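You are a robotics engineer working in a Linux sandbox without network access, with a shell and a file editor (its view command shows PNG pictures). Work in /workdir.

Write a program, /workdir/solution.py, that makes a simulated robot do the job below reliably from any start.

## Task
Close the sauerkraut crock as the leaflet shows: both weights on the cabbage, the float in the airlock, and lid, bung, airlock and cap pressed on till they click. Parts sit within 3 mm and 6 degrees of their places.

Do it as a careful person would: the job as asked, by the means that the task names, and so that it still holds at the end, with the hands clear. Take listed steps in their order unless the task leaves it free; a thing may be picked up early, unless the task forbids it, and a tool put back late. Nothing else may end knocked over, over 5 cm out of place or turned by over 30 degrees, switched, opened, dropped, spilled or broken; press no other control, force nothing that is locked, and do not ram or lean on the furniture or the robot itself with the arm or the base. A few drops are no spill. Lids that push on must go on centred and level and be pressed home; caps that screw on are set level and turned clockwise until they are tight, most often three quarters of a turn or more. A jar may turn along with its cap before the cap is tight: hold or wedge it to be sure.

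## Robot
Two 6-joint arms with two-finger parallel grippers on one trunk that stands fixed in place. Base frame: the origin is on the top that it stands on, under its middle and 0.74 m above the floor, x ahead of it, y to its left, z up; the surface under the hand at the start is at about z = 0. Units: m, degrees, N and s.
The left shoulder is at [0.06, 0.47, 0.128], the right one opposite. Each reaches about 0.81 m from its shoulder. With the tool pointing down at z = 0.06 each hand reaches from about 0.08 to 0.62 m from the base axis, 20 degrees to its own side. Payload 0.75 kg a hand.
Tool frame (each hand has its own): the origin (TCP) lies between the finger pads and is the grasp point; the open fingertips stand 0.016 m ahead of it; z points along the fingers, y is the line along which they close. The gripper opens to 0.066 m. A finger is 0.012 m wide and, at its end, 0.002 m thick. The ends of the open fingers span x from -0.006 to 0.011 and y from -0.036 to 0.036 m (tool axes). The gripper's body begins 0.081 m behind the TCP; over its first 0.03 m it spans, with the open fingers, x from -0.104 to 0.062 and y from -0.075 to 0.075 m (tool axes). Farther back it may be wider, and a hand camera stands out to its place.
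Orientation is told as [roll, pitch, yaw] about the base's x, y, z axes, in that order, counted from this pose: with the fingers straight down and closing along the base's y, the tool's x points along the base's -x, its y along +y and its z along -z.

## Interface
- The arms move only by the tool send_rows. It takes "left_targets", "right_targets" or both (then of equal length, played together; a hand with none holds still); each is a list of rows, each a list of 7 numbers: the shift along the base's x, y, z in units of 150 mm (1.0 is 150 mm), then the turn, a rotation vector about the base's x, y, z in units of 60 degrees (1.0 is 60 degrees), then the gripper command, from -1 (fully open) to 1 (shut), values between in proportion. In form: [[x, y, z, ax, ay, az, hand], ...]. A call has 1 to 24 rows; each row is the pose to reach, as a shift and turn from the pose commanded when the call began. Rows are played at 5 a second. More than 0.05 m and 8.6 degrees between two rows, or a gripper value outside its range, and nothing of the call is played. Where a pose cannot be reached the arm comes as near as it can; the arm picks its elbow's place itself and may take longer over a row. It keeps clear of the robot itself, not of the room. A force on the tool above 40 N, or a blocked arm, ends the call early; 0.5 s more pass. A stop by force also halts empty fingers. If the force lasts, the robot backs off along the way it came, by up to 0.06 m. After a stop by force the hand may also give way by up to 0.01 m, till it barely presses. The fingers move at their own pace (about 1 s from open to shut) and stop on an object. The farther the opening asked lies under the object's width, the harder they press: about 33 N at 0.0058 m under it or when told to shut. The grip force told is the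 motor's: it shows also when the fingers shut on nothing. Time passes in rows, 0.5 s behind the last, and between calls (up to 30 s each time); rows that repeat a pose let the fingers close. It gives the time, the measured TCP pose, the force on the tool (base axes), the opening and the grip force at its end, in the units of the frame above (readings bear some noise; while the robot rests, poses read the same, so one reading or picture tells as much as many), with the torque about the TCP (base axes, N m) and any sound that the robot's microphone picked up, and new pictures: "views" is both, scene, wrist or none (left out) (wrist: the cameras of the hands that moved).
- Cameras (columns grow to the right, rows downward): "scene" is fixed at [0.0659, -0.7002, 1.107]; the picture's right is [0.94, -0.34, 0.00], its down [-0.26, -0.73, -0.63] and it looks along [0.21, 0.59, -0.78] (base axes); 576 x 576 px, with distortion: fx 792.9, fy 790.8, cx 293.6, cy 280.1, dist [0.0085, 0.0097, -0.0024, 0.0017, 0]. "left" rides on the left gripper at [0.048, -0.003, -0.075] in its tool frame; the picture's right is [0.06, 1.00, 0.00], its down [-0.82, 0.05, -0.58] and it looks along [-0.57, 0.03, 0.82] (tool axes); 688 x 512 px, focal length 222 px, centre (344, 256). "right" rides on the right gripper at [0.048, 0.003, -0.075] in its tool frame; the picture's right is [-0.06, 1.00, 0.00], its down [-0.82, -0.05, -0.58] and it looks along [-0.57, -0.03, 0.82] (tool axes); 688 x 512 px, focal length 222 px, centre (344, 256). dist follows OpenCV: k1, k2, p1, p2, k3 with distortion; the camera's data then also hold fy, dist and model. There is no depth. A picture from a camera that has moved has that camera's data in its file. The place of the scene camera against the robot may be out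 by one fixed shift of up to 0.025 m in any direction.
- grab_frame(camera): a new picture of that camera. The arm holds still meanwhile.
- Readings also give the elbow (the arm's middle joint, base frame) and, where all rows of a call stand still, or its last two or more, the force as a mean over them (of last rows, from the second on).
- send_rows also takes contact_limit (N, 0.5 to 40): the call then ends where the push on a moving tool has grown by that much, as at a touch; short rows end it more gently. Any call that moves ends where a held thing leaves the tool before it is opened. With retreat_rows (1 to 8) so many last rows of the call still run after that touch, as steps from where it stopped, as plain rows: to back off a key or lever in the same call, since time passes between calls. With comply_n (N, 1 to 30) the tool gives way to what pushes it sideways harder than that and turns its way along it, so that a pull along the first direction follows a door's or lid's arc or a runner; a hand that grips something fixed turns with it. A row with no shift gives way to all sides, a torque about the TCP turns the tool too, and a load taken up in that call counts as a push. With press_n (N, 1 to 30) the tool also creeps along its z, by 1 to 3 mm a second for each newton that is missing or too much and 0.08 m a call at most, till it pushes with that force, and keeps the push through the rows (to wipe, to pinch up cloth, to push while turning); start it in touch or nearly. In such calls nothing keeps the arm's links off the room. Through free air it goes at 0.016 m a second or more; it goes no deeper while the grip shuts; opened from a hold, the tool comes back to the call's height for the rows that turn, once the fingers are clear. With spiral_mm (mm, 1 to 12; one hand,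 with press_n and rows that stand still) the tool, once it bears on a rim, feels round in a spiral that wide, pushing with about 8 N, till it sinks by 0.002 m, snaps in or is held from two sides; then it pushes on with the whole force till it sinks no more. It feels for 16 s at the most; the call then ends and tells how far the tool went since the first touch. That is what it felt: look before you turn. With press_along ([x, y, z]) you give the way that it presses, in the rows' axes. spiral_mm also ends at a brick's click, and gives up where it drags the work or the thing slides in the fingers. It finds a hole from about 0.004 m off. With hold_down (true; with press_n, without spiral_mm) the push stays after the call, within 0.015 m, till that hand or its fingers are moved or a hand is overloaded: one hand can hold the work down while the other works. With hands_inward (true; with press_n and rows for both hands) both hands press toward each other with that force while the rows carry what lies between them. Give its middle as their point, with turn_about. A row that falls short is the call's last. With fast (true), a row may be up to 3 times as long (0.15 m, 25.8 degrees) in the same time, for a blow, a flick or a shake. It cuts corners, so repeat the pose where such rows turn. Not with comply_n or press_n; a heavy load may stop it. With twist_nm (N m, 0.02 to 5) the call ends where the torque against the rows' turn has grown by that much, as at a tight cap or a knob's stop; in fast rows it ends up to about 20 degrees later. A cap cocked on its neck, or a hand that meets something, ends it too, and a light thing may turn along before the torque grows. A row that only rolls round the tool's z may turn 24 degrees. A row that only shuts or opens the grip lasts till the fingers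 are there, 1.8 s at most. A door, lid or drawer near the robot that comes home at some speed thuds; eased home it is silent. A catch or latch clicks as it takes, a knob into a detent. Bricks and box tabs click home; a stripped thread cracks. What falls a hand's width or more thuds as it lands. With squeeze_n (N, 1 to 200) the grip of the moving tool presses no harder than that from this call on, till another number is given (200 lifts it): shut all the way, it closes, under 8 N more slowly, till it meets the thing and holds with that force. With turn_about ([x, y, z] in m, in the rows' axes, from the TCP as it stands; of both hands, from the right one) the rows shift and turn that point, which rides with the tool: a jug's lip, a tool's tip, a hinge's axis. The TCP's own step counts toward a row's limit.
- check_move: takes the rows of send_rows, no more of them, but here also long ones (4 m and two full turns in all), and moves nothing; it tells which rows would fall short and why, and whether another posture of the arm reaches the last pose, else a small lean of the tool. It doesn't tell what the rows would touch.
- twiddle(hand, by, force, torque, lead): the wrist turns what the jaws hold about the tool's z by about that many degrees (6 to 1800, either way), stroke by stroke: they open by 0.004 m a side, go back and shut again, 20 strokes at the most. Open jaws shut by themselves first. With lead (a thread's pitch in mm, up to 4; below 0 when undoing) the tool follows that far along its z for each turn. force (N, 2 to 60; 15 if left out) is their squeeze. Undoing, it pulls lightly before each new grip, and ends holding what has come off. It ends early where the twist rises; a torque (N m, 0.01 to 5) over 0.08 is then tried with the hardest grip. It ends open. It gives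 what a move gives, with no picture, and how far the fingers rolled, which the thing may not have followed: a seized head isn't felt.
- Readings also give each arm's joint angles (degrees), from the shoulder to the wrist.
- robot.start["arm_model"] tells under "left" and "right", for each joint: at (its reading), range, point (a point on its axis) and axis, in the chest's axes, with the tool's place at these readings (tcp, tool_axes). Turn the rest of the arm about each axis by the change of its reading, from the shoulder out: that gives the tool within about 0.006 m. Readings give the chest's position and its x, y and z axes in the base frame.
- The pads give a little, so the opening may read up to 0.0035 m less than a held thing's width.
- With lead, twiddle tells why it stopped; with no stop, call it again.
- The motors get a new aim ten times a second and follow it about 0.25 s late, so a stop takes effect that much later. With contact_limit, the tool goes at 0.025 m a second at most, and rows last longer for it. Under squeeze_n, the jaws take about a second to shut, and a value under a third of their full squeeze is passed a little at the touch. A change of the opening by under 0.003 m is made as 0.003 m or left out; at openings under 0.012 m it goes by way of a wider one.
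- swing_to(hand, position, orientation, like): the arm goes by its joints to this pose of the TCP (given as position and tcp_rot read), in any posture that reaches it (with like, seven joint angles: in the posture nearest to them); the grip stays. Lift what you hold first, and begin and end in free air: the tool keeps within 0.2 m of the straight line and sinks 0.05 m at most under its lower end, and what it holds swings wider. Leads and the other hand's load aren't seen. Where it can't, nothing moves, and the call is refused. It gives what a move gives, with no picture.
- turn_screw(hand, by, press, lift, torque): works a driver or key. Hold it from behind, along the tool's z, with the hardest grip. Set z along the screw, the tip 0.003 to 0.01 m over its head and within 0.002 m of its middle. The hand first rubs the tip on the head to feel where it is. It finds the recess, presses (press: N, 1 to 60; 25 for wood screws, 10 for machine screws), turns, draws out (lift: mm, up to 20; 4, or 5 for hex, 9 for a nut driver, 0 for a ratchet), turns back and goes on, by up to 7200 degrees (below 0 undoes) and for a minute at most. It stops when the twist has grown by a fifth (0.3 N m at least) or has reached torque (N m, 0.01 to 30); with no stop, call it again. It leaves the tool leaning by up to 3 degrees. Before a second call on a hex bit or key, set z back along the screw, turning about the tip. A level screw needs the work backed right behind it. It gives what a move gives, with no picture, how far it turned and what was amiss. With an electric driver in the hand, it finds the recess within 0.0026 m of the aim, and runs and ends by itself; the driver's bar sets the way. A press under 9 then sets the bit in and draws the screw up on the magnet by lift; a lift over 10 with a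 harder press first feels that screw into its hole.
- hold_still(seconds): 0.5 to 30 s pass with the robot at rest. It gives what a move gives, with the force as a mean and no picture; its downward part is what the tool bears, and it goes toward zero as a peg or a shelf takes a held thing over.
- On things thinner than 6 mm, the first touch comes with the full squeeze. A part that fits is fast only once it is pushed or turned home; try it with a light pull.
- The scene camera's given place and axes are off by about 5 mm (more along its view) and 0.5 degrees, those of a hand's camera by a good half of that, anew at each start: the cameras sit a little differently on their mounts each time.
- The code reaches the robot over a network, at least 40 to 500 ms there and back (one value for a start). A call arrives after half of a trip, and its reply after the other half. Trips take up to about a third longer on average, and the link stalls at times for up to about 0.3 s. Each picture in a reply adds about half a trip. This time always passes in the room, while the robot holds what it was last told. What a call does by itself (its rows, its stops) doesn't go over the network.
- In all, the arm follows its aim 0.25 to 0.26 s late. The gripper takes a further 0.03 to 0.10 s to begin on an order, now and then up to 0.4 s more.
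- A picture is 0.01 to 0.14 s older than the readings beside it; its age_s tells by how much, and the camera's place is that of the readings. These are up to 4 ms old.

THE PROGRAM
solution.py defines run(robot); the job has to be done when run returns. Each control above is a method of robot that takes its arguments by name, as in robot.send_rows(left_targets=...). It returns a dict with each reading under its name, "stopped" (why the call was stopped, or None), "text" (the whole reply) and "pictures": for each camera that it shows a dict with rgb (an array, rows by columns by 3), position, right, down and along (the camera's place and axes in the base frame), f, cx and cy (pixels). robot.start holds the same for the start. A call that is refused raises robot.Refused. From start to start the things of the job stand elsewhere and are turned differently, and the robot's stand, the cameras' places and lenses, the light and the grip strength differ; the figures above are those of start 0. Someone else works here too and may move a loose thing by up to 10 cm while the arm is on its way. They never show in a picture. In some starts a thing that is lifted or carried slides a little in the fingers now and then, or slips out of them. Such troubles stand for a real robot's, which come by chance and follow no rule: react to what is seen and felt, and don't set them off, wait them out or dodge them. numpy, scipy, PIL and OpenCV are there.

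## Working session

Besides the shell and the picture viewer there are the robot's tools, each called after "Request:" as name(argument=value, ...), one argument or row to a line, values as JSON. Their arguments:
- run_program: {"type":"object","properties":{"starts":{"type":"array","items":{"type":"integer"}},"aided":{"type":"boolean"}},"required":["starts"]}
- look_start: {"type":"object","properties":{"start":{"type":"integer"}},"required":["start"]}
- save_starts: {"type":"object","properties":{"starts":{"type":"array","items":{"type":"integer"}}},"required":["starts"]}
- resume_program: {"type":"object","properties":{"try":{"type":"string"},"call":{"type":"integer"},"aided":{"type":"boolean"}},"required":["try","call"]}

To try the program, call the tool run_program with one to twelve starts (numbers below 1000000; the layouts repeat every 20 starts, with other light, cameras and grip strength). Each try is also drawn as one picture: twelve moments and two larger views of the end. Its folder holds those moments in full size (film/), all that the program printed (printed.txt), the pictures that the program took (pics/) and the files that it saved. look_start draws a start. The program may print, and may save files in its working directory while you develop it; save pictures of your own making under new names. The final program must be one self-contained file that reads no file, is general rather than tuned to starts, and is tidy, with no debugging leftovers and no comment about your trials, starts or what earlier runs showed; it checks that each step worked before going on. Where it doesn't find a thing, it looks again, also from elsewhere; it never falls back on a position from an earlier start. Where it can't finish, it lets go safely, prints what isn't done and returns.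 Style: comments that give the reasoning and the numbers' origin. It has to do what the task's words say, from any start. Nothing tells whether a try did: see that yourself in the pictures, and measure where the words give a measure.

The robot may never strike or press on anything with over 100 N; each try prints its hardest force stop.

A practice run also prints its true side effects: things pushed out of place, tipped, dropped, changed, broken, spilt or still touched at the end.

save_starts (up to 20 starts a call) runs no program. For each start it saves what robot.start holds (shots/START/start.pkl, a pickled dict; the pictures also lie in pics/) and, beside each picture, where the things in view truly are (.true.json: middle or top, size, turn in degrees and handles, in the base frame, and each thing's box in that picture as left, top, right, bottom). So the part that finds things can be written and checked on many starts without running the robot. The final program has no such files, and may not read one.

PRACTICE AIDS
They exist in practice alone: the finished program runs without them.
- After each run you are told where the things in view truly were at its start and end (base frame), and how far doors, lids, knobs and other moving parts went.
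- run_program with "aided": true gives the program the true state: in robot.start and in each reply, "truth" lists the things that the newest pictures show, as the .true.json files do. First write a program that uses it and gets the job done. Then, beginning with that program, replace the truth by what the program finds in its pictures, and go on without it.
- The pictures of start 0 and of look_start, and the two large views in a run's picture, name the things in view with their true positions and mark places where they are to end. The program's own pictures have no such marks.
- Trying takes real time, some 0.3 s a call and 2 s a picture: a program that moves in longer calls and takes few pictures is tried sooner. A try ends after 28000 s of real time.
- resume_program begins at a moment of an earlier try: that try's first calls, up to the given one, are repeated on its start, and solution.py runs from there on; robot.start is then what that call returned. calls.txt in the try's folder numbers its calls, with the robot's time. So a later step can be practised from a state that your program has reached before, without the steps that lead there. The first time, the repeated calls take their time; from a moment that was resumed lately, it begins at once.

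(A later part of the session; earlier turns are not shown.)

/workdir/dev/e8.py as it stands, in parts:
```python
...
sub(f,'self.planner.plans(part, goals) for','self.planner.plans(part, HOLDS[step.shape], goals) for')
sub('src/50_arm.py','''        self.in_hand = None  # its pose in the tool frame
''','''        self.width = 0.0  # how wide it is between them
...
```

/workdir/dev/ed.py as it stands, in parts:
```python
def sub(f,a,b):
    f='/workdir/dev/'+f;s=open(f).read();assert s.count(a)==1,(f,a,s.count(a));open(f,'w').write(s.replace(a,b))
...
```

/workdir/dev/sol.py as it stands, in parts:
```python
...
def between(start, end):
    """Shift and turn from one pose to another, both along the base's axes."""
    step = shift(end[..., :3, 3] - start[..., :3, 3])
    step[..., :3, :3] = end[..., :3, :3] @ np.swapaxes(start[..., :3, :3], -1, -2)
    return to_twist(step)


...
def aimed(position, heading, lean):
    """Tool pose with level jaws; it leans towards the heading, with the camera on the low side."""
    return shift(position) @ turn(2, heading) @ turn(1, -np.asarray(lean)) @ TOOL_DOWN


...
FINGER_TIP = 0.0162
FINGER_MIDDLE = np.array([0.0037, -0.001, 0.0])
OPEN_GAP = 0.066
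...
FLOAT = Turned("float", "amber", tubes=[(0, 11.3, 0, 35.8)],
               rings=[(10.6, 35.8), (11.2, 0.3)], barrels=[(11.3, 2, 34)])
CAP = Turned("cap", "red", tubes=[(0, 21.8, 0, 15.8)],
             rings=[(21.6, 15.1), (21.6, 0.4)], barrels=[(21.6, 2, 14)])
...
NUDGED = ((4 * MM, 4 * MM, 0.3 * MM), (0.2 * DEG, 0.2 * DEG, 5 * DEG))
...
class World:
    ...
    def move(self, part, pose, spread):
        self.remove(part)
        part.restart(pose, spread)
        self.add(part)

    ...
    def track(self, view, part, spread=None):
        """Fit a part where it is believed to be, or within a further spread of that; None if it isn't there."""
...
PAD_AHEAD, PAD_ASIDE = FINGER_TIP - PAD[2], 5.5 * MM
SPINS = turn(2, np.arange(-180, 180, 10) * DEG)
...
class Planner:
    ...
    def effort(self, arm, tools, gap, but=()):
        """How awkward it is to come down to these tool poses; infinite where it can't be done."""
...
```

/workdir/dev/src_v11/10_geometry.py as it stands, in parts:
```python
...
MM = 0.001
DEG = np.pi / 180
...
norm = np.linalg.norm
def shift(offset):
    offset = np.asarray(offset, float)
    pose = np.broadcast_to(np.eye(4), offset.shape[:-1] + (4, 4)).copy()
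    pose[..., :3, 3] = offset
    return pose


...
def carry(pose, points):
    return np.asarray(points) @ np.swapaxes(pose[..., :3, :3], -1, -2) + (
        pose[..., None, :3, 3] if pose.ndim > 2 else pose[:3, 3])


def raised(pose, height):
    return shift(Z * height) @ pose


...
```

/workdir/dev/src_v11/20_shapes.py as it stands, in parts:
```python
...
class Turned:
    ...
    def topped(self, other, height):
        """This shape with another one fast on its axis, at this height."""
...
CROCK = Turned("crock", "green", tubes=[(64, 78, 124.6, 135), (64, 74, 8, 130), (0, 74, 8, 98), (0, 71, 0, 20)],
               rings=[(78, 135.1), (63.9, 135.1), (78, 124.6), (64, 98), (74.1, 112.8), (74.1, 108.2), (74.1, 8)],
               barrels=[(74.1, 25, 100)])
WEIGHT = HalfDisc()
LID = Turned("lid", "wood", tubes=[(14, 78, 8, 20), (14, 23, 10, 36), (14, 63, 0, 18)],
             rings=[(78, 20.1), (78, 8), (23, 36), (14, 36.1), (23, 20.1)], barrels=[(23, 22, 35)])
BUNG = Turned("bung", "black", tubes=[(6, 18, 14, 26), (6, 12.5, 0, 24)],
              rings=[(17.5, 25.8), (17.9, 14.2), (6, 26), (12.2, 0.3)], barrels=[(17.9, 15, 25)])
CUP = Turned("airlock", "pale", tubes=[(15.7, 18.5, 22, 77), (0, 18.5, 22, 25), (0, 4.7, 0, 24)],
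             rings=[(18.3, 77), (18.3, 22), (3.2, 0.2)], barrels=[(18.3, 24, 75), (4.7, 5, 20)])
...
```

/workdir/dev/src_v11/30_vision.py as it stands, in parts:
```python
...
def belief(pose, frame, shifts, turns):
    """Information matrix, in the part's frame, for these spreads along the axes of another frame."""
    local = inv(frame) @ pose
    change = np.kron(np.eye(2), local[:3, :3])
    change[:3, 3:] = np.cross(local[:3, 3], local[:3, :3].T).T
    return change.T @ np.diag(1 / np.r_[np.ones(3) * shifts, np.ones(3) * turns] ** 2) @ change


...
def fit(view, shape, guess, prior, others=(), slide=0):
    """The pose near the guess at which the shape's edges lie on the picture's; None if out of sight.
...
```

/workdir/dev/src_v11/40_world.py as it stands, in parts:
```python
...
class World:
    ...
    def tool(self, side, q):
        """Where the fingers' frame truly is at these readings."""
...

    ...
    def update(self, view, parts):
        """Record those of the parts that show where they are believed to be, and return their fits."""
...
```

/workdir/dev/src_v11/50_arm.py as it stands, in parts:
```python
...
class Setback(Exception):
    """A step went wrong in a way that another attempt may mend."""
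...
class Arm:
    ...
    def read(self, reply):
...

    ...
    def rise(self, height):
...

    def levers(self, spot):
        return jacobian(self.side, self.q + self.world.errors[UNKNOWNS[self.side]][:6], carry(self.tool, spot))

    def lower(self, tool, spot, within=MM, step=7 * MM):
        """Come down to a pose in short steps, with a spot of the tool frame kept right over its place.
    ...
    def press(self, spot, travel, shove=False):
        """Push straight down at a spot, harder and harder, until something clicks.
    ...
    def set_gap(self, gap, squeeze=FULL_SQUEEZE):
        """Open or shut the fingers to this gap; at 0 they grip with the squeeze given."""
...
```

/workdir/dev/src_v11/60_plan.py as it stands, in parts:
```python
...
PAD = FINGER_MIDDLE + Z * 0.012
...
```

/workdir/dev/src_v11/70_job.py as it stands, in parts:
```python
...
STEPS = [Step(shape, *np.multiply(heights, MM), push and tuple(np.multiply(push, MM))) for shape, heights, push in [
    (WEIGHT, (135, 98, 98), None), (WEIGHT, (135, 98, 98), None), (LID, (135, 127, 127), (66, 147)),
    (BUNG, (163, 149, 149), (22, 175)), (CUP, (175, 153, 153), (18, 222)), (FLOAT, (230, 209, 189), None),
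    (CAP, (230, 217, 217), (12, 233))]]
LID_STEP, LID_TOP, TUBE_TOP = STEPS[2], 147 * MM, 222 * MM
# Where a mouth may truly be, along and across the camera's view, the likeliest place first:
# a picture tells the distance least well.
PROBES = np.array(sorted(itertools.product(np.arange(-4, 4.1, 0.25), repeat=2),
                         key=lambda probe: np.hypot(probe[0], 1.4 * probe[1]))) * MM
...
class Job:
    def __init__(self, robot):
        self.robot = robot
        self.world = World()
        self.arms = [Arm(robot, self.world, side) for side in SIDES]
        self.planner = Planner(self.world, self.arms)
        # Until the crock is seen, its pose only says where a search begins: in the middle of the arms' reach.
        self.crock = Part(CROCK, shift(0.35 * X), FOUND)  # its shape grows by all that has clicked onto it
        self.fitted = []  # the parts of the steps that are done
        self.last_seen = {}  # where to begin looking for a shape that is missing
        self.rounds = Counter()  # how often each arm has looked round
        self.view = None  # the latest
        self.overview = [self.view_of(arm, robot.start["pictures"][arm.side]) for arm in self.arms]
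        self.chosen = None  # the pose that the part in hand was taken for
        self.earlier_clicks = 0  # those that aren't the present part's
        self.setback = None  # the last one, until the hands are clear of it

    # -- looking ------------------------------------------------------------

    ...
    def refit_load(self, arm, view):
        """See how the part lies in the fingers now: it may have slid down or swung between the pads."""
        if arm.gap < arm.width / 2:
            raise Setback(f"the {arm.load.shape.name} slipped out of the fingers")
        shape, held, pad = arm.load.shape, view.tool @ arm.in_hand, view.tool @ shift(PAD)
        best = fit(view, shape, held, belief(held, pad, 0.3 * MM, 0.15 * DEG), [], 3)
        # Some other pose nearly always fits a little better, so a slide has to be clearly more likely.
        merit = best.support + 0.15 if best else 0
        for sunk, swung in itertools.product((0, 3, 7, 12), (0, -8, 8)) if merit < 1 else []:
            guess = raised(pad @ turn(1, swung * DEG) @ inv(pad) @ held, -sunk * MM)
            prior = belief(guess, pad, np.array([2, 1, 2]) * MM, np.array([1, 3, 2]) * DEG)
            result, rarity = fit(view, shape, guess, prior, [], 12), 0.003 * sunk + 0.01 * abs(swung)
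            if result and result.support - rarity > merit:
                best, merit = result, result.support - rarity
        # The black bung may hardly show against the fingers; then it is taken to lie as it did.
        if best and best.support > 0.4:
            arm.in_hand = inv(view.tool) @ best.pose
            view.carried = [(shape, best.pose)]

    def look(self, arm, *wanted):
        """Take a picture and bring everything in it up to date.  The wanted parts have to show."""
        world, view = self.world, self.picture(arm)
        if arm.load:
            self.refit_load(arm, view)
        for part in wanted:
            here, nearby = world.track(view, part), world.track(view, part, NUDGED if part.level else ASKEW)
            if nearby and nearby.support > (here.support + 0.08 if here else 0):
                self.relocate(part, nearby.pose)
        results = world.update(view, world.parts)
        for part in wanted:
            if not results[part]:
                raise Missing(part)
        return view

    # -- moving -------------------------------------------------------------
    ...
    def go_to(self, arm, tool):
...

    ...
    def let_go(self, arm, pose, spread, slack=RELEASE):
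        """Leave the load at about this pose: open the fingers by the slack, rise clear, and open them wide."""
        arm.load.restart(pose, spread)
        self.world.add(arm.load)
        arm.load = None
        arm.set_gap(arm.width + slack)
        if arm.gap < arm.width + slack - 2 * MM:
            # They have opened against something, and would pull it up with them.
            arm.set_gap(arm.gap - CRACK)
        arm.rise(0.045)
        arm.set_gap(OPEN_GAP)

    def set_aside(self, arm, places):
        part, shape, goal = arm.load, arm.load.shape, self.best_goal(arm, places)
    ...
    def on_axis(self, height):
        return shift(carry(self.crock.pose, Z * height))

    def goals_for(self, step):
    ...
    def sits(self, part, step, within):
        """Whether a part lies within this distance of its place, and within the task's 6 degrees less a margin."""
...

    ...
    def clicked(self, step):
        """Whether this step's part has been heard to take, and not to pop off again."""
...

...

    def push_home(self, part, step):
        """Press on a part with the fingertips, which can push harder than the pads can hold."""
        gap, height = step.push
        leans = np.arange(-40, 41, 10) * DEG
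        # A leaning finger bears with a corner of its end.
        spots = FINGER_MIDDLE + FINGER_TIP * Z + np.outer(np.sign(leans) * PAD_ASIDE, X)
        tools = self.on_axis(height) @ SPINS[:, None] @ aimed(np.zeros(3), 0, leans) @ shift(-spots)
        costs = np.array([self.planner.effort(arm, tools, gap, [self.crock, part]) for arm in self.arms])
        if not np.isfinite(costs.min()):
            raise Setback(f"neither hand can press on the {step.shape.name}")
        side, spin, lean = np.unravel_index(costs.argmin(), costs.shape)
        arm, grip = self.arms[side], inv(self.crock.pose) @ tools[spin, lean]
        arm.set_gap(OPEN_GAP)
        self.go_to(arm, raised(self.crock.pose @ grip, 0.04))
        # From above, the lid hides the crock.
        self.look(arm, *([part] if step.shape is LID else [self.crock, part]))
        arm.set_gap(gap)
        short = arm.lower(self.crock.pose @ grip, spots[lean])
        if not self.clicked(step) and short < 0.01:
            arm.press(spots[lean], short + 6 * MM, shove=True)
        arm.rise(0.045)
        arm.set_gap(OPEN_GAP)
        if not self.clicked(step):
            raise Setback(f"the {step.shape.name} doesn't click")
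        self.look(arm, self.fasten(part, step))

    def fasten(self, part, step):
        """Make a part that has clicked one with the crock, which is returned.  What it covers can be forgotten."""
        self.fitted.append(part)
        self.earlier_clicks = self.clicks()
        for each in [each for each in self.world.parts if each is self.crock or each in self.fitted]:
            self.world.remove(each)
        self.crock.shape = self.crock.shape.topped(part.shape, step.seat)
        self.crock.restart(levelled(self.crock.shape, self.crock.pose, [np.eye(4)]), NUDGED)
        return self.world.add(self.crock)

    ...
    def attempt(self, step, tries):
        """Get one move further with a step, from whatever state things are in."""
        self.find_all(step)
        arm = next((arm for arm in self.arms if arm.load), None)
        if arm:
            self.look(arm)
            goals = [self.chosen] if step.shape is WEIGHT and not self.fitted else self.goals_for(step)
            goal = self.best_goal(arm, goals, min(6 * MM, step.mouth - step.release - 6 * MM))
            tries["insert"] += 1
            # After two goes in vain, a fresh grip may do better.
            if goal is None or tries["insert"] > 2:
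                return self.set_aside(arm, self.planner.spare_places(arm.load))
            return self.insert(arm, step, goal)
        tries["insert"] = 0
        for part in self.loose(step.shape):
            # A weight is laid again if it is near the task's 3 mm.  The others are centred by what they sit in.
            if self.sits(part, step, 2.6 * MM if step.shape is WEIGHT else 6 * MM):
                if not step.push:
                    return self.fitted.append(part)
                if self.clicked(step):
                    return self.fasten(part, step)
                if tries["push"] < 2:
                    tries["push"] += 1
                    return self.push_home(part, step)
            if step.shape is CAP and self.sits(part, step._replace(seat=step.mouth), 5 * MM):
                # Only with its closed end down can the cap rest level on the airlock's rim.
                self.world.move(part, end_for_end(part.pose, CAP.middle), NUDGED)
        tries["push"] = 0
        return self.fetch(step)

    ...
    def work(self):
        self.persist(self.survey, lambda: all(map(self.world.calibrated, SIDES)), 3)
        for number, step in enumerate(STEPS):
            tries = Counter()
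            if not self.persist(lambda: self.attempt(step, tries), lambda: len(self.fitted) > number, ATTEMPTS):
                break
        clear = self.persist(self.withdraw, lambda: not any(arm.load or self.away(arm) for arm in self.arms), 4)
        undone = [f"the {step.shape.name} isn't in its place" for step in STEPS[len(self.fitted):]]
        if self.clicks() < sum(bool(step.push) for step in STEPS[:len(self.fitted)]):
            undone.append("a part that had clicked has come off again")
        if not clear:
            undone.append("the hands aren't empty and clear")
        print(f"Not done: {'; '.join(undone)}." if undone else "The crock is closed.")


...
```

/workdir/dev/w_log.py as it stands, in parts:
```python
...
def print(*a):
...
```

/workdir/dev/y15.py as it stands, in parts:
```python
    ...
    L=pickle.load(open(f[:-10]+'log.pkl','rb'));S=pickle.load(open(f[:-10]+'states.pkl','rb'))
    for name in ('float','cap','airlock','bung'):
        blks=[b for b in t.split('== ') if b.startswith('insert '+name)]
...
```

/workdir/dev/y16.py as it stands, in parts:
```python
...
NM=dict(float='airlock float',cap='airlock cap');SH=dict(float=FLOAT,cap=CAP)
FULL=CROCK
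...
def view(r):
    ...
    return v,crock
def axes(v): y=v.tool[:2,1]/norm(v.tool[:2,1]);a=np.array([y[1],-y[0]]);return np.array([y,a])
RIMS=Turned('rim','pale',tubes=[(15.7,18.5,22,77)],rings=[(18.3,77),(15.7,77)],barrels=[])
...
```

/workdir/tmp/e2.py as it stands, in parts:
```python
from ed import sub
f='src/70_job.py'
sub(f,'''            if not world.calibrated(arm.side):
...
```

```bash
cd /workdir/dev; cat > y17.py <<'E'
from y16 import *
NM.update(airlock='airlock cup',bung='rubber bung');SH.update(airlock=CUP,bung=BUNG)
N=dict(bung=3,airlock=4,float=5,cap=5)
PRI={'tight':None,'a':((1*MM,1*MM,.5*MM),.5*DEG),'b':((2*MM,2*MM,.5*MM),1*DEG),'c':((1*MM,1*MM,1*MM),1*DEG),'d':((.6*MM,.6*MM,.6*MM),.3*DEG),'e':((2*MM,2*MM,2*MM),2*DEG),'f':((1*MM,1*MM,1*MM),.15*DEG)}
def one(d):
    r=d['hover'];name=d['name']
    if not r or NM[name] not in r['tr'] or 'sauerkraut crock' not in r['tr'] or not r['st']['carried']: return None
    full=CROCK
    for s in STEPS[2:N[name]]: full=full.topped(s.shape,s.seat)
    v,crock=view(r);sh=SH[name];held=r['st']['carried'][0][1]
    ref=dict(bung='crock lid',airlock='crock lid',float='airlock cup',cap='airlock cup')[name]
    if ref not in r['tr']: return None
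    true=(np.array(r['tr'][NM[name]]['centre'])-r['tr'][ref]['centre']);zr=.145 if ref=='crock lid' else .1915
    res={};oth=[(sh,held)];pad=v.tool@shift(PAD)
    f=fit(v,full,crock,belief(crock,crock@shift(full.middle),.8*MM,.25*DEG),oth,3);c1=f.pose if f else crock
    for k,p in PRI.items():
        f=p and fit(v,sh,held,belief(held,pad,*p),[],0);h=f.pose if f else held
        res[k]=carry(h,sh.middle)-carry(c1,Z*zr)
    res['now']=carry(held,sh.middle)-carry(crock,Z*zr)
    A=axes(v)
    return {k:np.r_[A@(x-true)[:2],(x-true)[2]]*1e3 for k,x in res.items()}|dict(run=d['run'])
if __name__=='__main__':
  for name in ('bung','airlock','float','cap'):
    with Pool(2) as P: R=[x for x in P.map(one,[d for d in D if d['name']==name]) if x]
    print(name,len(R))
    for k in R[0]:
        if k=='run': continue
        e=np.array([x[k] for x in R])
        print(f'{k:10s} mean',e.mean(0),'sd',e.std(0),'r pct',np.percentile(norm(e[:,:2],axis=1),[50,90,97,100]),R[norm(e[:,:2],axis=1).argmax()]['run'])
E
OMP_NUM_THREADS=1 python y17.py
```

```text
bung 134
tight      mean [ 0.06  0.04 -0.03] sd [0.5  0.54 0.42] r pct [0.6  1.12 1.36 2.1 ] 052_start497
a          mean [ 0.04 -0.22  0.23] sd [0.48 0.51 0.4 ] r pct [0.58 1.08 1.36 2.09] 052_start497
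b          mean [ 0.04 -0.23  0.23] sd [0.48 0.51 0.4 ] r pct [0.6  1.08 1.38 2.05] 052_start497
c          mean [ 0.04 -0.25  0.25] sd [0.48 0.51 0.4 ] r pct [0.61 1.09 1.39 2.05] 052_start497
d          mean [ 0.04 -0.22  0.23] sd [0.48 0.5  0.4 ] r pct [0.58 1.08 1.34 2.11] 052_start497
e          mean [ 0.04 -0.25  0.26] sd [0.48 0.51 0.4 ] r pct [0.61 1.09 1.39 2.06] 052_start497
f          mean [ 0.04 -0.23  0.24] sd [0.49 0.5  0.4 ] r pct [0.59 1.08 1.3  2.13] 052_start497
now        mean [0.15 0.08 0.21] sd [0.56 0.5  0.54] r pct [0.7 1.1 1.4 1.7] 053_start488
airlock 134
tight      mean [-0.13  0.32  0.24] sd [0.47 0.64 0.4 ] r pct [0.74 1.29 1.53 1.84] 032_start417
a          mean [-0.13  0.32  0.24] sd [0.48 0.63 0.4 ] r pct [0.76 1.29 1.45 1.81] 032_start417
b          mean [-0.13  0.32  0.24] sd [0.48 0.63 0.4 ] r pct [0.76 1.29 1.45 1.81] 032_start417
c          mean [-0.13  0.32  0.24] sd [0.48 0.63 0.4 ] r pct [0.76 1.29 1.45 1.81] 032_start417
d          mean [-0.13  0.32  0.24] sd [0.48 0.63 0.4 ] r pct [0.76 1.29 1.45 1.81] 032_start417
e          mean [-0.13  0.32  0.24] sd [0.48 0.63 0.4 ] r pct [0.76 1.29 1.45 1.81] 032_start417
f          mean [-0.13  0.32  0.24] sd [0.48 0.63 0.4 ] r pct [0.76 1.29 1.45 1.81] 032_start417
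now        mean [-0.17  0.29  0.36] sd [0.57 0.7  0.56] r pct [0.86 1.52 1.73 2.17] 032_start417
float 133
tight      mean [0.17 0.08 0.29] sd [0.55 0.64 0.75] r pct [0.68 1.24 1.49 3.84] 028_start373
a          mean [0.17 0.   0.39] sd [0.53 0.61 0.66] r pct [0.65 1.22 1.43 3.72] 028_start373
b          mean [0.17 0.   0.39] sd [0.53 0.61 0.66] r pct [0.66 1.23 1.43 3.65] 028_start373
c          mean [ 0.17 -0.    0.41] sd [0.53 0.61 0.67] r pct [0.67 1.23 1.41 3.65] 028_start373
d          mean [ 0.17 -0.    0.4 ] sd [0.53 0.61 0.66] r pct [0.66 1.22 1.43 3.73] 028_start373
e          mean [ 0.16 -0.01  0.42] sd [0.54 0.63 0.68] r pct [0.67 1.24 1.51 3.62] 028_start373
f          mean [ 0.17 -0.01  0.43] sd [0.53 0.61 0.7 ] r pct [0.67 1.22 1.43 3.74] 028_start373
now        mean [0.23 0.06 0.54] sd [0.7  0.69 0.83] r pct [0.78 1.5  1.77 3.71] 028_start373
cap 133
tight      mean [ 0.05  0.29 -0.21] sd [0.42 0.79 0.85] r pct [0.62 1.33 1.94 4.53] 029_start398
a          mean [0.06 0.01 0.17] sd [0.42 0.56 0.66] r pct [0.57 1.01 1.29 2.33] 029_start398
b          mean [0.06 0.01 0.17] sd [0.42 0.57 0.67] r pct [0.57 1.05 1.29 2.3 ] 029_start398
c          mean [ 0.06 -0.03  0.22] sd [0.42 0.54 0.67] r pct [0.57 1.01 1.28 1.65] 029_start398
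d          mean [0.06 0.   0.18] sd [0.42 0.55 0.66] r pct [0.58 1.   1.29 2.18] 029_start398
e          mean [ 0.06 -0.04  0.24] sd [0.42 0.53 0.68] r pct [0.58 1.01 1.27 1.55] 028_start368
f          mean [ 0.06 -0.02  0.2 ] sd [0.42 0.53 0.66] r pct [0.55 0.98 1.29 1.76] 029_start398
now        mean [ 0.1   0.26 -0.32] sd [0.64 0.76 0.93] r pct [0.7  1.56 1.86 4.39] 029_start398
```

```bash
cd /workdir/dev; sed -i "s/for name in ('float','cap','airlock','bung'):/for name in ('float','cap','airlock','bung','lid','weight'):/" y15.py; python y15.py 024 025 026 028 029 030 031 032 033 034 036 051 052 053; cat > y18.py <<'E'
from y16 import *
NM.update(weight='crock weight',lid='crock lid');SH.update(weight=WEIGHT,lid=LID)
def cen(sh,p): return carry(p,[0,.0315,.0153]) if sh is WEIGHT else carry(p,sh.middle)
def truth(r,name,c):
    return np.array(r['tr'][NM[name]]['centre'])
def after(d):
    r=d['after'];name=d['name']
    if not r or NM[name] not in r['tr'] or 'sauerkraut crock' not in r['tr']: return None
    full=FULL if name=='float' else CROCK
    v,crock=view(r);sh=SH[name];ref='airlock cup' if name=='float' else 'sauerkraut crock'
    if ref not in r['tr']: return None
    ps=[t[1] for t in r['st']['things'] if t[0]==name]
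    T=truth(r,name,None);p=min(ps,key=lambda p:norm(cen(sh,p)-T))
    if norm(cen(sh,p)-T)>.02 or T[2]<.09: return None
    true=T-r['tr'][ref]['centre'];top=Z*full.height
    oth=[(sh,x) for x in ps];res={}
    res['now']=cen(sh,p)-carry(crock,top)
    f=fit(v,full,crock,belief(crock,crock@shift(full.middle),.8*MM,.25*DEG),oth,3);c1=f.pose if f else crock
    res['drift']=cen(sh,p)-carry(c1,top)
    if name=='float':
        cup=crock@shift(Z*.153)
        f=fit(v,RIMS,cup,belief(cup,cup@shift(Z*.077),(2*MM,2*MM,.5*MM),.2*DEG),oth,0);c2=f.pose if f else cup
        res['rims']=cen(sh,p)-carry(c2,Z*.077)
        g=raised(p,carry(c1,Z*.189)[2]-p[2,3])
        f=fit(v,sh,g,belief(g,g@shift(sh.middle),(3*MM,3*MM,.1*MM),.2*DEG),[(full,c1)],0);p2=f.pose if f else p
        res['drift+z']=cen(sh,p2)-carry(c1,top)
        g=raised(p,carry(c2,Z*.036)[2]-p[2,3])
        f=fit(v,sh,g,belief(g,g@shift(sh.middle),(3*MM,3*MM,.1*MM),.2*DEG),[(full,c1)],0);p2=f.pose if f else p
        res['rims+z']=cen(sh,p2)-carry(c2,Z*.077)
    A=axes(v)
    return {k:A@(x-true)[:2]*1e3 for k,x in res.items()}|dict(run=d['run'])
PRI={'tight':None,'c':((1*MM,1*MM,1*MM),1*DEG),'g':((1*MM,1*MM,1*MM),.3*DEG),'f':((1*MM,1*MM,1*MM),.15*DEG)}
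def hover(d):
    r=d['hover'] if d['name']=='weight' else d['high'];name=d['name']
    if not r or NM[name] not in r['tr'] or 'sauerkraut crock' not in r['tr'] or not r['st']['carried']: return None
    v,crock=view(r);sh=SH[name];held=r['st']['carried'][0][1];T=truth(r,name,None)
    if norm(cen(sh,held)-T)>.02: return None
    true=T-r['tr']['sauerkraut crock']['centre'];res={};oth=[(sh,held)];pad=v.tool@shift(PAD);top=Z*.135
    f=fit(v,CROCK,crock,belief(crock,crock@shift(CROCK.middle),.8*MM,.25*DEG),oth,3);c1=f.pose if f else crock
    for k,p in PRI.items():
        f=p and fit(v,sh,held,belief(held,pad,*p),[],0);h=f.pose if f else held
        res[k]=cen(sh,h)-carry(c1,top)
    res['now']=cen(sh,held)-carry(crock,top);A=axes(v)
    return {k:A@(x-true)[:2]*1e3 for k,x in res.items()}|dict(run=d['run'])
if __name__=='__main__':
  for fn,name in ((after,'float'),(after,'weight'),(hover,'weight'),(hover,'lid')):
    with Pool(2) as P: R=[x for x in P.map(fn,[d for d in D if d['name']==name]) if x]
    print(fn.__name__,name,len(R))
    for k in R[0]:
        if k=='run': continue
        e=np.array([x[k] for x in R])
        print(f'{k:10s} mean',e.mean(0),'sd',e.std(0),'r pct',np.percentile(norm(e[:,:2],axis=1),[50,90,97,100]),R[norm(e[:,:2],axis=1).argmax()]['run'])
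E
OMP_NUM_THREADS=1 python y18.py
```

```text
802
after float 132
now        mean [ 0.08 -0.08] sd [0.51 0.74] r pct [0.67 1.45 1.87 2.19] 051_start495
drift      mean [ 0.02 -0.02] sd [0.44 0.68] r pct [0.57 1.2  1.83 1.92] 051_start495
rims       mean [0.01 0.09] sd [0.44 0.68] r pct [0.68 1.27 1.64 1.82] 053_start482
drift+z    mean [ 0.01 -0.1 ] sd [0.44 0.58] r pct [0.56 1.11 1.66 1.92] 030_start381
rims+z     mean [-0.   -0.18] sd [0.44 0.55] r pct [0.54 1.1  1.59 1.8 ] 051_start495
after weight 134
now        mean [ 0.14 -0.08] sd [0.67 0.8 ] r pct [0.84 1.52 1.94 2.78] 025_start300
drift      mean [ 0.09 -0.08] sd [0.69 0.83] r pct [0.88 1.67 2.1  2.76] 029_start372
hover weight 96
tight      mean [0.09 0.06] sd [0.62 0.56] r pct [0.72 1.2  1.32 1.94] 029_start363
c          mean [ 0.08 -0.  ] sd [0.65 0.59] r pct [0.74 1.32 1.59 1.85] 031_start402
g          mean [0.1  0.02] sd [0.63 0.57] r pct [0.72 1.25 1.5  1.81] 031_start402
f          mean [0.1  0.03] sd [0.62 0.56] r pct [0.73 1.24 1.37 1.8 ] 031_start402
now        mean [0.12 0.05] sd [0.74 0.61] r pct [0.88 1.42 1.54 2.31] 029_start363
hover lid 134
tight      mean [0.19 0.37] sd [0.62 1.18] r pct [1.05 2.3  2.59 2.82] 032_start406
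c          mean [0.17 0.32] sd [0.64 1.15] r pct [1.05 2.23 2.57 2.89] 032_start406
g          mean [0.17 0.32] sd [0.64 1.15] r pct [1.05 2.23 2.57 2.89] 032_start406
f          mean [0.17 0.32] sd [0.64 1.15] r pct [1.05 2.23 2.57 2.89] 032_start406
now        mean [0.16 0.37] sd [0.67 1.3 ] r pct [1.15 2.49 2.86 3.09] 032_start406
```

```bash
cd /workdir/dev; cat ed.py; cat w_bias.py; cat build.sh; grep -n "PAD_ASIDE\|FINGER_MIDDLE\|FINGER_TIP\|^PAD\|CRACK\|RELEASE\|HOVER" src/10*.py src/60*.py; sed -n 1,181p src/60_plan.py
```

```text
def sub(f,a,b):
    f='/workdir/dev/'+f;s=open(f).read();assert s.count(a)==1,(f,a,s.count(a));open(f,'w').write(s.replace(a,b))
def between(f,a,b,new):
    f='/workdir/dev/'+f;s=open(f).read();i=s.index(a);j=s.index(b,i);open(f,'w').write(s[:i]+new+s[j:])

# ---- practice only: believe the axis 2 to 3 mm off while a push fit goes in
_rngb=np.random.default_rng(int(time.time()*1e3)%2**31);BIAS=[np.zeros(3)]
_axis=Job.on_axis
Job.on_axis=lambda s,h: shift(BIAS[0]*(sys._getframe(1).f_code.co_name=='over'))@_axis(s,h)
_ins3=Job.insert
def ins3(self,arm,step,goal):
    a=_rngb.uniform(0,7);BIAS[0]=np.array([np.cos(a),np.sin(a),0])*_rngb.uniform(2,3)*MM*(step.shape in (CAP,CUP,BUNG,LID))
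    n=[0];_r=arm.rise
    def rise(h):
        n[0]+=h==.025;return _r(h)
    arm.rise=rise
    try: _ins3(self,arm,step,goal)
    finally:
        del arm.rise
        if n[0]: print('BIAS',step.shape.name,BIAS[0][:2]*1e3,'caught',n[0])
        BIAS[0]=np.zeros(3)
Job.insert=ins3
#!/bin/bash
cd /workdir/dev; cat src/*.py > sol.py
if [ "$1" = final ]; then cp sol.py ../solution.py; elif [ -n "$1" ]; then cat sol.py "$@" > ../solution.py; fi
src/10_geometry.py:171:FINGER_TIP = 0.0162
src/10_geometry.py:172:FINGER_MIDDLE = np.array([0.0037, -0.001, 0.0])
src/10_geometry.py:181:        placed[:, 1] = sign * (placed[:, 1] + gap / 2) + FINGER_MIDDLE[1]
src/60_plan.py:7:PAD = FINGER_MIDDLE + Z * 0.012
src/60_plan.py:8:PAD_AHEAD, PAD_ASIDE = FINGER_TIP - PAD[2], 5.5 * MM
src/60_plan.py:10:HOVER = 0.05
src/60_plan.py:11:RELEASE = 0.01  # how much wider than the part the fingers open to let it go
src/60_plan.py:12:CRACK = 3.2 * MM  # just over the least change of the opening that the gripper makes
src/60_plan.py:32:    corner = PAD_AHEAD * abs(np.cos(leans)) + PAD_ASIDE * abs(np.sin(leans))
src/60_plan.py:89:        q, span = self.world.joints(arm.side, np.stack([tools, raised(tools, HOVER)]))
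src/60_plan.py:122:            costs = taking.min(1) + self.efforts(part, goal, hold, hold.width + RELEASE).min(1)
src/60_plan.py:151:        onwards = (stopping + efforts(goals, usual, usual.width + RELEASE).min(0)).min((1, 2))


# ---------------------------------------------------------------------------
# Planning: which hand takes a part how, and by which way it gets there.
# ---------------------------------------------------------------------------
# The spot on the pads that bears on a part, and how far the pads' corners reach beyond it.
PAD = FINGER_MIDDLE + Z * 0.012
PAD_AHEAD, PAD_ASIDE = FINGER_TIP - PAD[2], 5.5 * MM
SPINS = turn(2, np.arange(-180, 180, 10) * DEG)
HOVER = 0.05
RELEASE = 0.01  # how much wider than the part the fingers open to let it go
CRACK = 3.2 * MM  # just over the least change of the opening that the gripper makes
# The mast between the arms, as (x, y, z, radius).
MAST = np.array([(-0.2 * z, 0, z, 0.05) for z in np.arange(0, 0.5, 0.04)])
# The robot refuses to move a hand into a cylinder around each arm's stand; its size is from check_move.
STAND_RADIUS, STAND_HEIGHT = 0.11, 0.085
FINGER_BALLS, HAND_BALLS = 12, len(hand_balls(0))

# A way to hold a part: the width that is gripped, the gap to come with, the squeeze in N, and
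# the tool's poses in the part's frame.
Hold = namedtuple("Hold", "width opening squeeze grasps")
Plan = namedtuple("Plan", "cost part arm hold grasp goal")


def spins_of(shape):
    return SPINS if shape.round else np.eye(4)[None]


def across(shape, lowest):
    """Grasps at every lean about the line on which the fingers close, with their tips down to this height."""
    leans = (np.arange(-50, 51, 10) if shape in (WEIGHT, LID) else np.arange(-180, 180, 7.5)) * DEG
    corner = PAD_AHEAD * abs(np.cos(leans)) + PAD_ASIDE * abs(np.sin(leans))
    # Taken from below, a part stands on its top, and the tips have to stay off the table.
    heights = np.minimum(lowest + corner, np.where(abs(leans) > np.pi / 2, shape.height - 3 * MM - corner, np.inf))
    poses = aimed(np.outer(heights, Z) + shape.middle * Y, 0, leans) @ shift(-PAD)
    if shape.round:
        return poses
    return np.vstack([poses, shift(shape.middle) @ turn(2, np.pi) @ shift(-shape.middle) @ poses])


# The fingertips stay 2 to 3 mm above what lies below them.  The rubber and
# the thin plastic are held lightly, so that they keep their shape.
HOLDS = {shape: Hold(width * MM, opening * MM, squeeze, across(shape, lowest * MM))
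         for shape, width, opening, squeeze, lowest in [
             (WEIGHT, 12, 27, FULL_SQUEEZE, 17.5), (LID, 46, 66, FULL_SQUEEZE, 22.5), (BUNG, 36, 60, 9, 18),
             (CUP, 37, 54, 14, 46), (FLOAT, 23, 50, 12, 26), (CAP, 44, 66, 14, 3)]}
# An airlock that lies crosswise at the end of the arm's reach can still be
# fetched by the two ends of its barrel, with the fingertips just short of the stem.
BY_ENDS = Hold(55 * MM, OPEN_GAP, 14,
               shift(BARREL) @ turn(0, [np.pi / 2, -np.pi / 2]) @ shift(-PAD - Z * (7 * MM + PAD_AHEAD)))


class Planner:
    def __init__(self, world, arms):
        self.world, self.arms = world, arms
        self.shunned = []  # tool poses at which something went wrong

    def other(self, arm):
        return self.arms[1 - self.arms.index(arm)]

    def parked(self, arm):
        """Out at the arm's own side, high enough to be over everything, looking across the table."""
        out = np.sign(SHOULDER[arm.side][1])
        return self.world.joints(arm.side, aimed([0.32, out * 0.45, 0.29], -out * 70 * DEG, 0))[0]

    def room_for(self, points, but=()):
        """Distance from points to the table and to all that stands on it."""
        room = np.minimum(points[..., 2], self.world.room_at(points))
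        from_stand = np.minimum(*(norm((points - shoulder)[..., :2], axis=-1) for shoulder in SHOULDER.values()))
        room = np.minimum(room, box_distance(from_stand - STAND_RADIUS, points[..., 2] - STAND_HEIGHT))
        for part in self.world.parts:
            if part not in but:
                room = np.minimum(room, part.shape.distance(carry(inv(part.pose), points)))
        return room

    def clearance(self, arm, q, gap, other_q, but=()):
        """The least room around the arm.  All but the fingers' ends count as 5 mm thicker."""
        centres, radii = self.world.balls(arm.side, q, gap)
        radii = radii + 5 * MM * (np.arange(len(radii)) >= FINGER_BALLS)
        room = np.minimum(centres[..., 1] - self.world.walls[0], self.world.walls[1] - centres[..., 1]) + 5 * MM
        room[..., :HAND_BALLS] = np.minimum(room[..., :HAND_BALLS], self.room_for(centres[..., :HAND_BALLS, :], but))
        others, sizes = self.world.balls(self.other(arm).side, other_q, OPEN_GAP)
        for *centre, size in np.vstack([np.c_[others, sizes][FINGER_BALLS:], MAST]):
            room = np.minimum(room, norm(centres - centre, axis=-1) - size)
        return (room - radii).min(-1)

    def effort(self, arm, tools, gap, but=()):
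        """How awkward it is to come down to these tool poses; infinite where it can't be done."""
        q, span = self.world.joints(arm.side, np.stack([tools, raised(tools, HOVER)]))
        spare = np.minimum(q - Q_LOW, Q_HIGH - q).min((0, -1))
        stretch = FULL_REACH - span.max(0)
        # Jaws that aren't level would meet a lying part one before the other.
        askew, lean = tools[..., 2, 1], lean_of(tools @ TOOL_DOWN)
        # A camera that looks level hardly sees the crock below the load, nor how far off the load is.
        downwards = -(tools @ CAMERA_MOUNT[arm.side])[..., 2, 2]
        possible = (spare > 0) & (stretch > 0.01) & (abs(askew) < 0.36) & (lean < 100 * DEG) & (downwards > -0.1)
        room = np.full(possible.shape, -1.0)
        room[possible] = self.clearance(arm, q[:, possible], gap, self.parked(self.other(arm)), but).min(0)
        # The forearm's roll is the softest joint, so the tool should lean in the arm's plane.
        cost = (0.02 / np.maximum(stretch, 0.01) + np.exp(-spare / (5 * DEG)) + 3 * np.sin(q[0, ..., 3]) ** 2
                + 0.05 * q[0, ..., 5] ** 2 + lean**2 + 200 * askew**2 + 3 * np.exp(-np.maximum(room, 0) / 0.004)
                + 5 * np.maximum(0.3 - downwards, 0))
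        for tool in self.shunned:
            near = norm(tools[..., :3, 3] - tool[:3, 3], axis=-1) < 0.08
            cost = cost + 2 * near * np.exp(-norm(tools[..., :3, :3] - tool[:3, :3], axis=(-2, -1)) ** 2 / 0.4)
        return np.where(room > 0, cost, np.inf)

    def efforts(self, part, pose, hold, gap):
        """The effort for each arm, each turn about a round part's axis and each grasp, with the part at a pose."""
        tools = pose @ spins_of(part.shape)[:, None] @ hold.grasps
        costs = np.array([self.effort(arm, tools, gap, [part]) for arm in self.arms])
        if part.shape is FLOAT:
            # From near its axis the camera would see only its top, and not how it leans.
            off_axis = norm((hold.grasps @ CAMERA_MOUNT["left"])[:, :2, 3], axis=1)
            costs += 2 * np.exp(-(off_axis / 0.03) ** 4)
        return costs

    def plans(self, part, hold, goals):
        """For each goal, the best plan to take the part there."""
        taking, plans = self.efforts(part, part.pose, hold, hold.opening), []
        for goal in goals:
            costs = taking.min(1) + self.efforts(part, goal, hold, hold.width + RELEASE).min(1)
            arm, grasp = np.unravel_index(costs.argmin(), costs.shape)
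            spin = spins_of(part.shape)[taking[arm, :, grasp].argmin()]
            plans.append(Plan(costs.min(), part, self.arms[arm], hold, spin @ hold.grasps[grasp], goal))
        return plans

    def spare_places(self, part):
        """Poses in which the part could be laid on bare table, with room for the fingers around it."""
        spots = TABLE[::7, ::7][self.world.bare[::7, ::7]]
        spots = spots[(spots[:, 0] > 0.15) & (spots[:, 0] < 0.55) & (abs(spots[:, 1]) < 0.45)]
        room = self.world.room_at(spots)
        for other in self.world.parts:
            if other is not part:
                room = np.minimum(room, norm((spots - other.middle)[:, :2], axis=1) - other.shape.radius)
        spots = spots[np.argsort(-room)[:max(3, np.count_nonzero(room > max(part.shape.radius, 0.04) + 0.04))]][:24]
        # A part that has tipped over may take several moves to right; none of them tips it further.
        usual, *fallen = RESTS[part.shape]
        rests = [usual] + [rest for rest in fallen if lean_of(rest) < lean_of(part.pose) + 45 * DEG]
        return np.array([shift(spot) @ spin @ rest for rest in rests for spot in spots
                         for spin in (SPINS[::4] if lies(rest) or not part.shape.round else SPINS[:1])])

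    def relay(self, part, goals):
        """The plan to lay the part where it is best taken anew, for one of the goals; its cost is that of both ways."""
        usual, places, plans = HOLDS[part.shape], self.spare_places(part), []

        def efforts(poses, hold, gap):
            return np.array([self.efforts(part, pose, hold, gap).min(1) for pose in poses])

        stopping = efforts(places, usual, usual.opening)
        onwards = (stopping + efforts(goals, usual, usual.width + RELEASE).min(0)).min((1, 2))
        for hold in [usual, BY_ENDS] if part.shape is CUP and lies(part.pose) else [usual]:
            # The usual hold is the surer one.
            laying = stopping if hold is usual else efforts(places, hold, hold.opening) + 5
            costs = (efforts([part.pose], hold, hold.opening) + laying).min((1, 2)) + onwards
            plans.append(self.plans(part, hold, [places[costs.argmin()]])[0]._replace(cost=costs.min()))
        return min(plans, key=lambda plan: plan.cost)

    def route(self, arm, end):
        """Joint angles for a way up, across and down: the lowest with room to spare."""
        ends = np.array([arm.q, end])
        tools = self.world.tool(arm.side, ends)
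        far = norm(tools[0, :3, 3] - tools[1, :3, 3]) > 0.08
        best = None
        for height in ([] if far else [0.0]) + [0.17, 0.21, 0.25, 0.29, 0.33]:
            tops = shift(np.outer(np.maximum(height - tools[:, 2, 3], 0), Z)) @ tools
            path = [ends[0], *np.clip(self.world.joints(arm.side, tops)[0], Q_LOW, Q_HIGH), ends[1]]
            q = arm.off_walls(densely(path, 2 * DEG))
            room = self.clearance(arm, q, arm.gap, self.other(arm).q)
            along = self.world.tool(arm.side, q)
            if arm.load:
                outline = carry(along @ arm.in_hand, np.vstack(arm.load.shape.pieces)[::3])
                room = np.minimum(room, self.room_for(outline).min(-1))
            # Near its ends the way can't have more room than they have.
            gone = norm(along[:, None, :3, 3] - tools[:, :3, 3], axis=-1)
            shortfall = (np.minimum(0.04 if arm.load else 0.03, (room[[0, -1]] + 0.25 * gone).min(1)) - room).max()
            if best is None or shortfall < best[0] - 2 * MM:
                best = shortfall, room.min(), path
            if shortfall < 3 * MM:
                break
        return best[2][1:]
```

```bash
cd /workdir/dev; python - <<'E'
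import glob,re,numpy as np
for name in('weight','float'):
    v=[]
    for p in '028 029 030 031 032 033 034 036 051 052 053'.split():
        for f in glob.glob(f'/workdir/runs/{p}*/detail.txt'):
            for m in re.finditer(rf'sits {name} (\w+) \[(.*?)\]',open(f).read()):
                x=np.array(m[2].split(),float)
                if np.linalg.norm(x)<10: v.append((np.linalg.norm(x),m[1]=='True'))
    v=np.array(v);print(name,len(v),np.percentile(v[:,0],[50,90,95,98,100]).round(2),[(t,int((v[:,0]>t).sum())) for t in(2,2.2,2.4,2.6,3)],int((v[:,1]==0).sum()))
E
```

```text
weight 245 [0.83 1.51 1.65 2.09 3.73] [(2, 6), (2.2, 4), (2.4, 4), (2.6, 3), (3, 2)] 3
float 115 [0.94 1.66 1.95 2.3  3.33] [(2, 6), (2.2, 5), (2.4, 1), (2.6, 1), (3, 1)] 0
```

```bash
cd /workdir/dev; cat > /workdir/tmp/e1.py <<'E'
from ed import sub,between
J='src/70_job.py'
sub(J,'''LID_STEP, LID_TOP, TUBE_TOP = STEPS[2], 147 * MM, 222 * MM
''','''LID_STEP, LID_TOP, TUBE_TOP = STEPS[2], 147 * MM, 222 * MM
# How far from its place a loose part may seem to be: the task's 3 mm, less the error of a sighting.
NEAR_ENOUGH = 2.3 * MM
''')
sub(J,'''        self.view = None  # the latest
''','''        self.view = None  # the latest
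        self.drift = np.zeros(3)  # how far from where it is believed to be that view shows the crock's top
''')
sub(J,'''        self.setback = None  # the last one, until the hands are clear of it
''','''        self.setback = None  # the last one, until the hands are clear of it
        self.flaws = []  # what had to be left amiss
''')
sub(J,'''belief(held, pad, 0.3 * MM, 0.15 * DEG), [], 3)''','''belief(held, pad, MM, 0.3 * DEG), [], 3)''')
sub(J,'''        results = world.update(view, world.parts)
        for part in wanted:
''','''        results = world.update(view, world.parts)
        # The calibration leaves half a millimetre unexplained, but much the same in nearby postures.
        seen, top = results.get(self.crock) and world.track(view, self.crock), Z * self.crock.shape.height
        self.drift = (carry(seen.pose, top) - carry(self.crock.pose, top)) * [1, 1, 0] if seen else np.zeros(3)
        for part in wanted:
''')
sub(J,'''        return shift(carry(self.crock.pose, Z * height))
''','''        return shift(carry(self.crock.pose, Z * height) + self.drift)
''')
between(J,'    def push_home(self','    def fasten(self','''    def touch(self, part, gap, height):
        """Come down on a part with the fingertips, this far apart around the crock's axis.

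        Returns the arm, the spot of its tool that bears, and how far short of the height it has stopped."""
        leans = np.arange(-40, 41, 10) * DEG
        # A leaning finger bears with a corner of its end.
        spots = FINGER_MIDDLE + FINGER_TIP * Z + np.outer(np.sign(leans) * PAD_ASIDE, X)
        grips = SPINS[:, None] @ aimed(np.zeros(3), 0, leans) @ shift(-spots)
        tools = self.on_axis(height) @ grips
        costs = np.array([self.planner.effort(arm, tools, gap, [self.crock, part]) for arm in self.arms])
        if not np.isfinite(costs.min()):
            raise Setback(f"neither hand can press on the {part.shape.name}")
        side, spin, lean = np.unravel_index(costs.argmin(), costs.shape)
        arm = self.arms[side]
        arm.set_gap(OPEN_GAP)
        self.go_to(arm, raised(tools[spin, lean], 0.04))
        # From above, the lid hides the crock.
        self.look(arm, *([part] if part.shape is LID else [self.crock, part]))
        arm.set_gap(gap)
        return arm, spots[lean], arm.lower(self.on_axis(height) @ grips[spin, lean], spots[lean])

    def push_home(self, part, step):
        """Press on a part with the fingertips, which can push harder than the pads can hold."""
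        arm, spot, short = self.touch(part, *step.push)
        if not self.clicked(step) and short < 0.01:
            arm.press(spot, short + 6 * MM, shove=True)
        arm.lift_off()
        if not self.clicked(step):
            raise Setback(f"the {step.shape.name} doesn't click")
        self.look(arm, self.fasten(part, step))

    def centre(self, part, step):
        """Slide the float to the middle by its top.  It hangs on the airlock's inner tube, too deep in to be gripped."""
        arm, spot, _ = self.touch(part, 0, step.seat + part.shape.height - 2 * MM)
        miss = carry(self.on_axis(step.seat), part.shape.middle) - part.middle
        arm.lower(shift(miss * [1, 1, 0]) @ arm.tool, spot, within=0.6 * MM)
        arm.lift_off()
        self.world.move(part, part.pose, NUDGED)
        self.look(arm, part)

''')
sub(J,'''        arm.rise(0.045)
        arm.set_gap(OPEN_GAP)

    def set_aside''','''        arm.lift_off()

    def set_aside''')
between(J,'''            # A weight is laid again if it is near''','''            if step.shape is CAP and self.sits''','''            if not step.push and self.sits(part, step, NEAR_ENOUGH):
                return self.fitted.append(part)
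            # A weight that lies amiss is laid again; the other parts can be helped where they are.
            if step.shape is not WEIGHT and self.sits(part, step, 6 * MM):
                if self.clicked(step):
                    return self.fasten(part, step)
                if tries["touch"] < (2 if step.push else 4):
                    tries["touch"] += 1
                    return self.push_home(part, step) if step.push else self.centre(part, step)
                if not step.push:
                    self.flaws.append(f"the {step.shape.name} stays off the middle")
                    return self.fitted.append(part)
''')
sub(J,'''        tries["push"] = 0
''','''        tries["touch"] = 0
''')
sub(J,'''        undone = [f"the {step.shape.name} isn't in its place" for step in STEPS[len(self.fitted):]]
''','''        undone = self.flaws + [f"the {step.shape.name} isn't in its place" for step in STEPS[len(self.fitted):]]
''')
sub('src/50_arm.py','''    def levers(self, spot):
''','''    def lift_off(self):
        """Rise clear of a part, and open the fingers wide so that the camera sees it."""
        self.rise(0.045)
        self.set_gap(OPEN_GAP)

    def levers(self, spot):
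''')
E
PYTHONPATH=. python /workdir/tmp/e1.py
cat > w_off.py <<'E'

# ---- practice only: let the float go 3 to 3.8 mm off the axis
_rngb=np.random.default_rng(int(time.time()*1e3)%2**31);BIAS=[np.zeros(3)]
_axis=Job.on_axis
Job.on_axis=lambda s,h: shift(BIAS[0]*(sys._getframe(1).f_code.co_name=='over'))@_axis(s,h)
_ins3=Job.insert
def ins3(self,arm,step,goal):
    a=_rngb.uniform(0,7);BIAS[0]=np.array([np.cos(a),np.sin(a),0])*_rngb.uniform(3,3.6)*MM*(step.shape is FLOAT)
    try: _ins3(self,arm,step,goal)
    finally: BIAS[0]=np.zeros(3)
Job.insert=ins3
_centre=Job.centre
def centre_(self,part,step):
    def off():
        T={t['name']:t for t in self.robot.truth};return np.round((np.array(T['airlock float']['centre'])-T['airlock cup']['centre'])[:2]*1e3).tolist(),T['airlock float']['tilt']
    est=lambda:np.round((part.middle-self.on_axis(0)[:3,3])[:2]*1e3,1).tolist()
    print('== centre');a=off(),est()
    try: _centre(self,part,step)
    finally: print('C',*a,'->',off(),est())
Job.centre=centre_
E
./build.sh w_log.py w_off.py; awk 'length>120' sol.py; python -c "import sol"
```

```text
        """Slide the float to the middle by its top.  It hangs on the airlock's inner tube, too deep in to be gripped."""
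```

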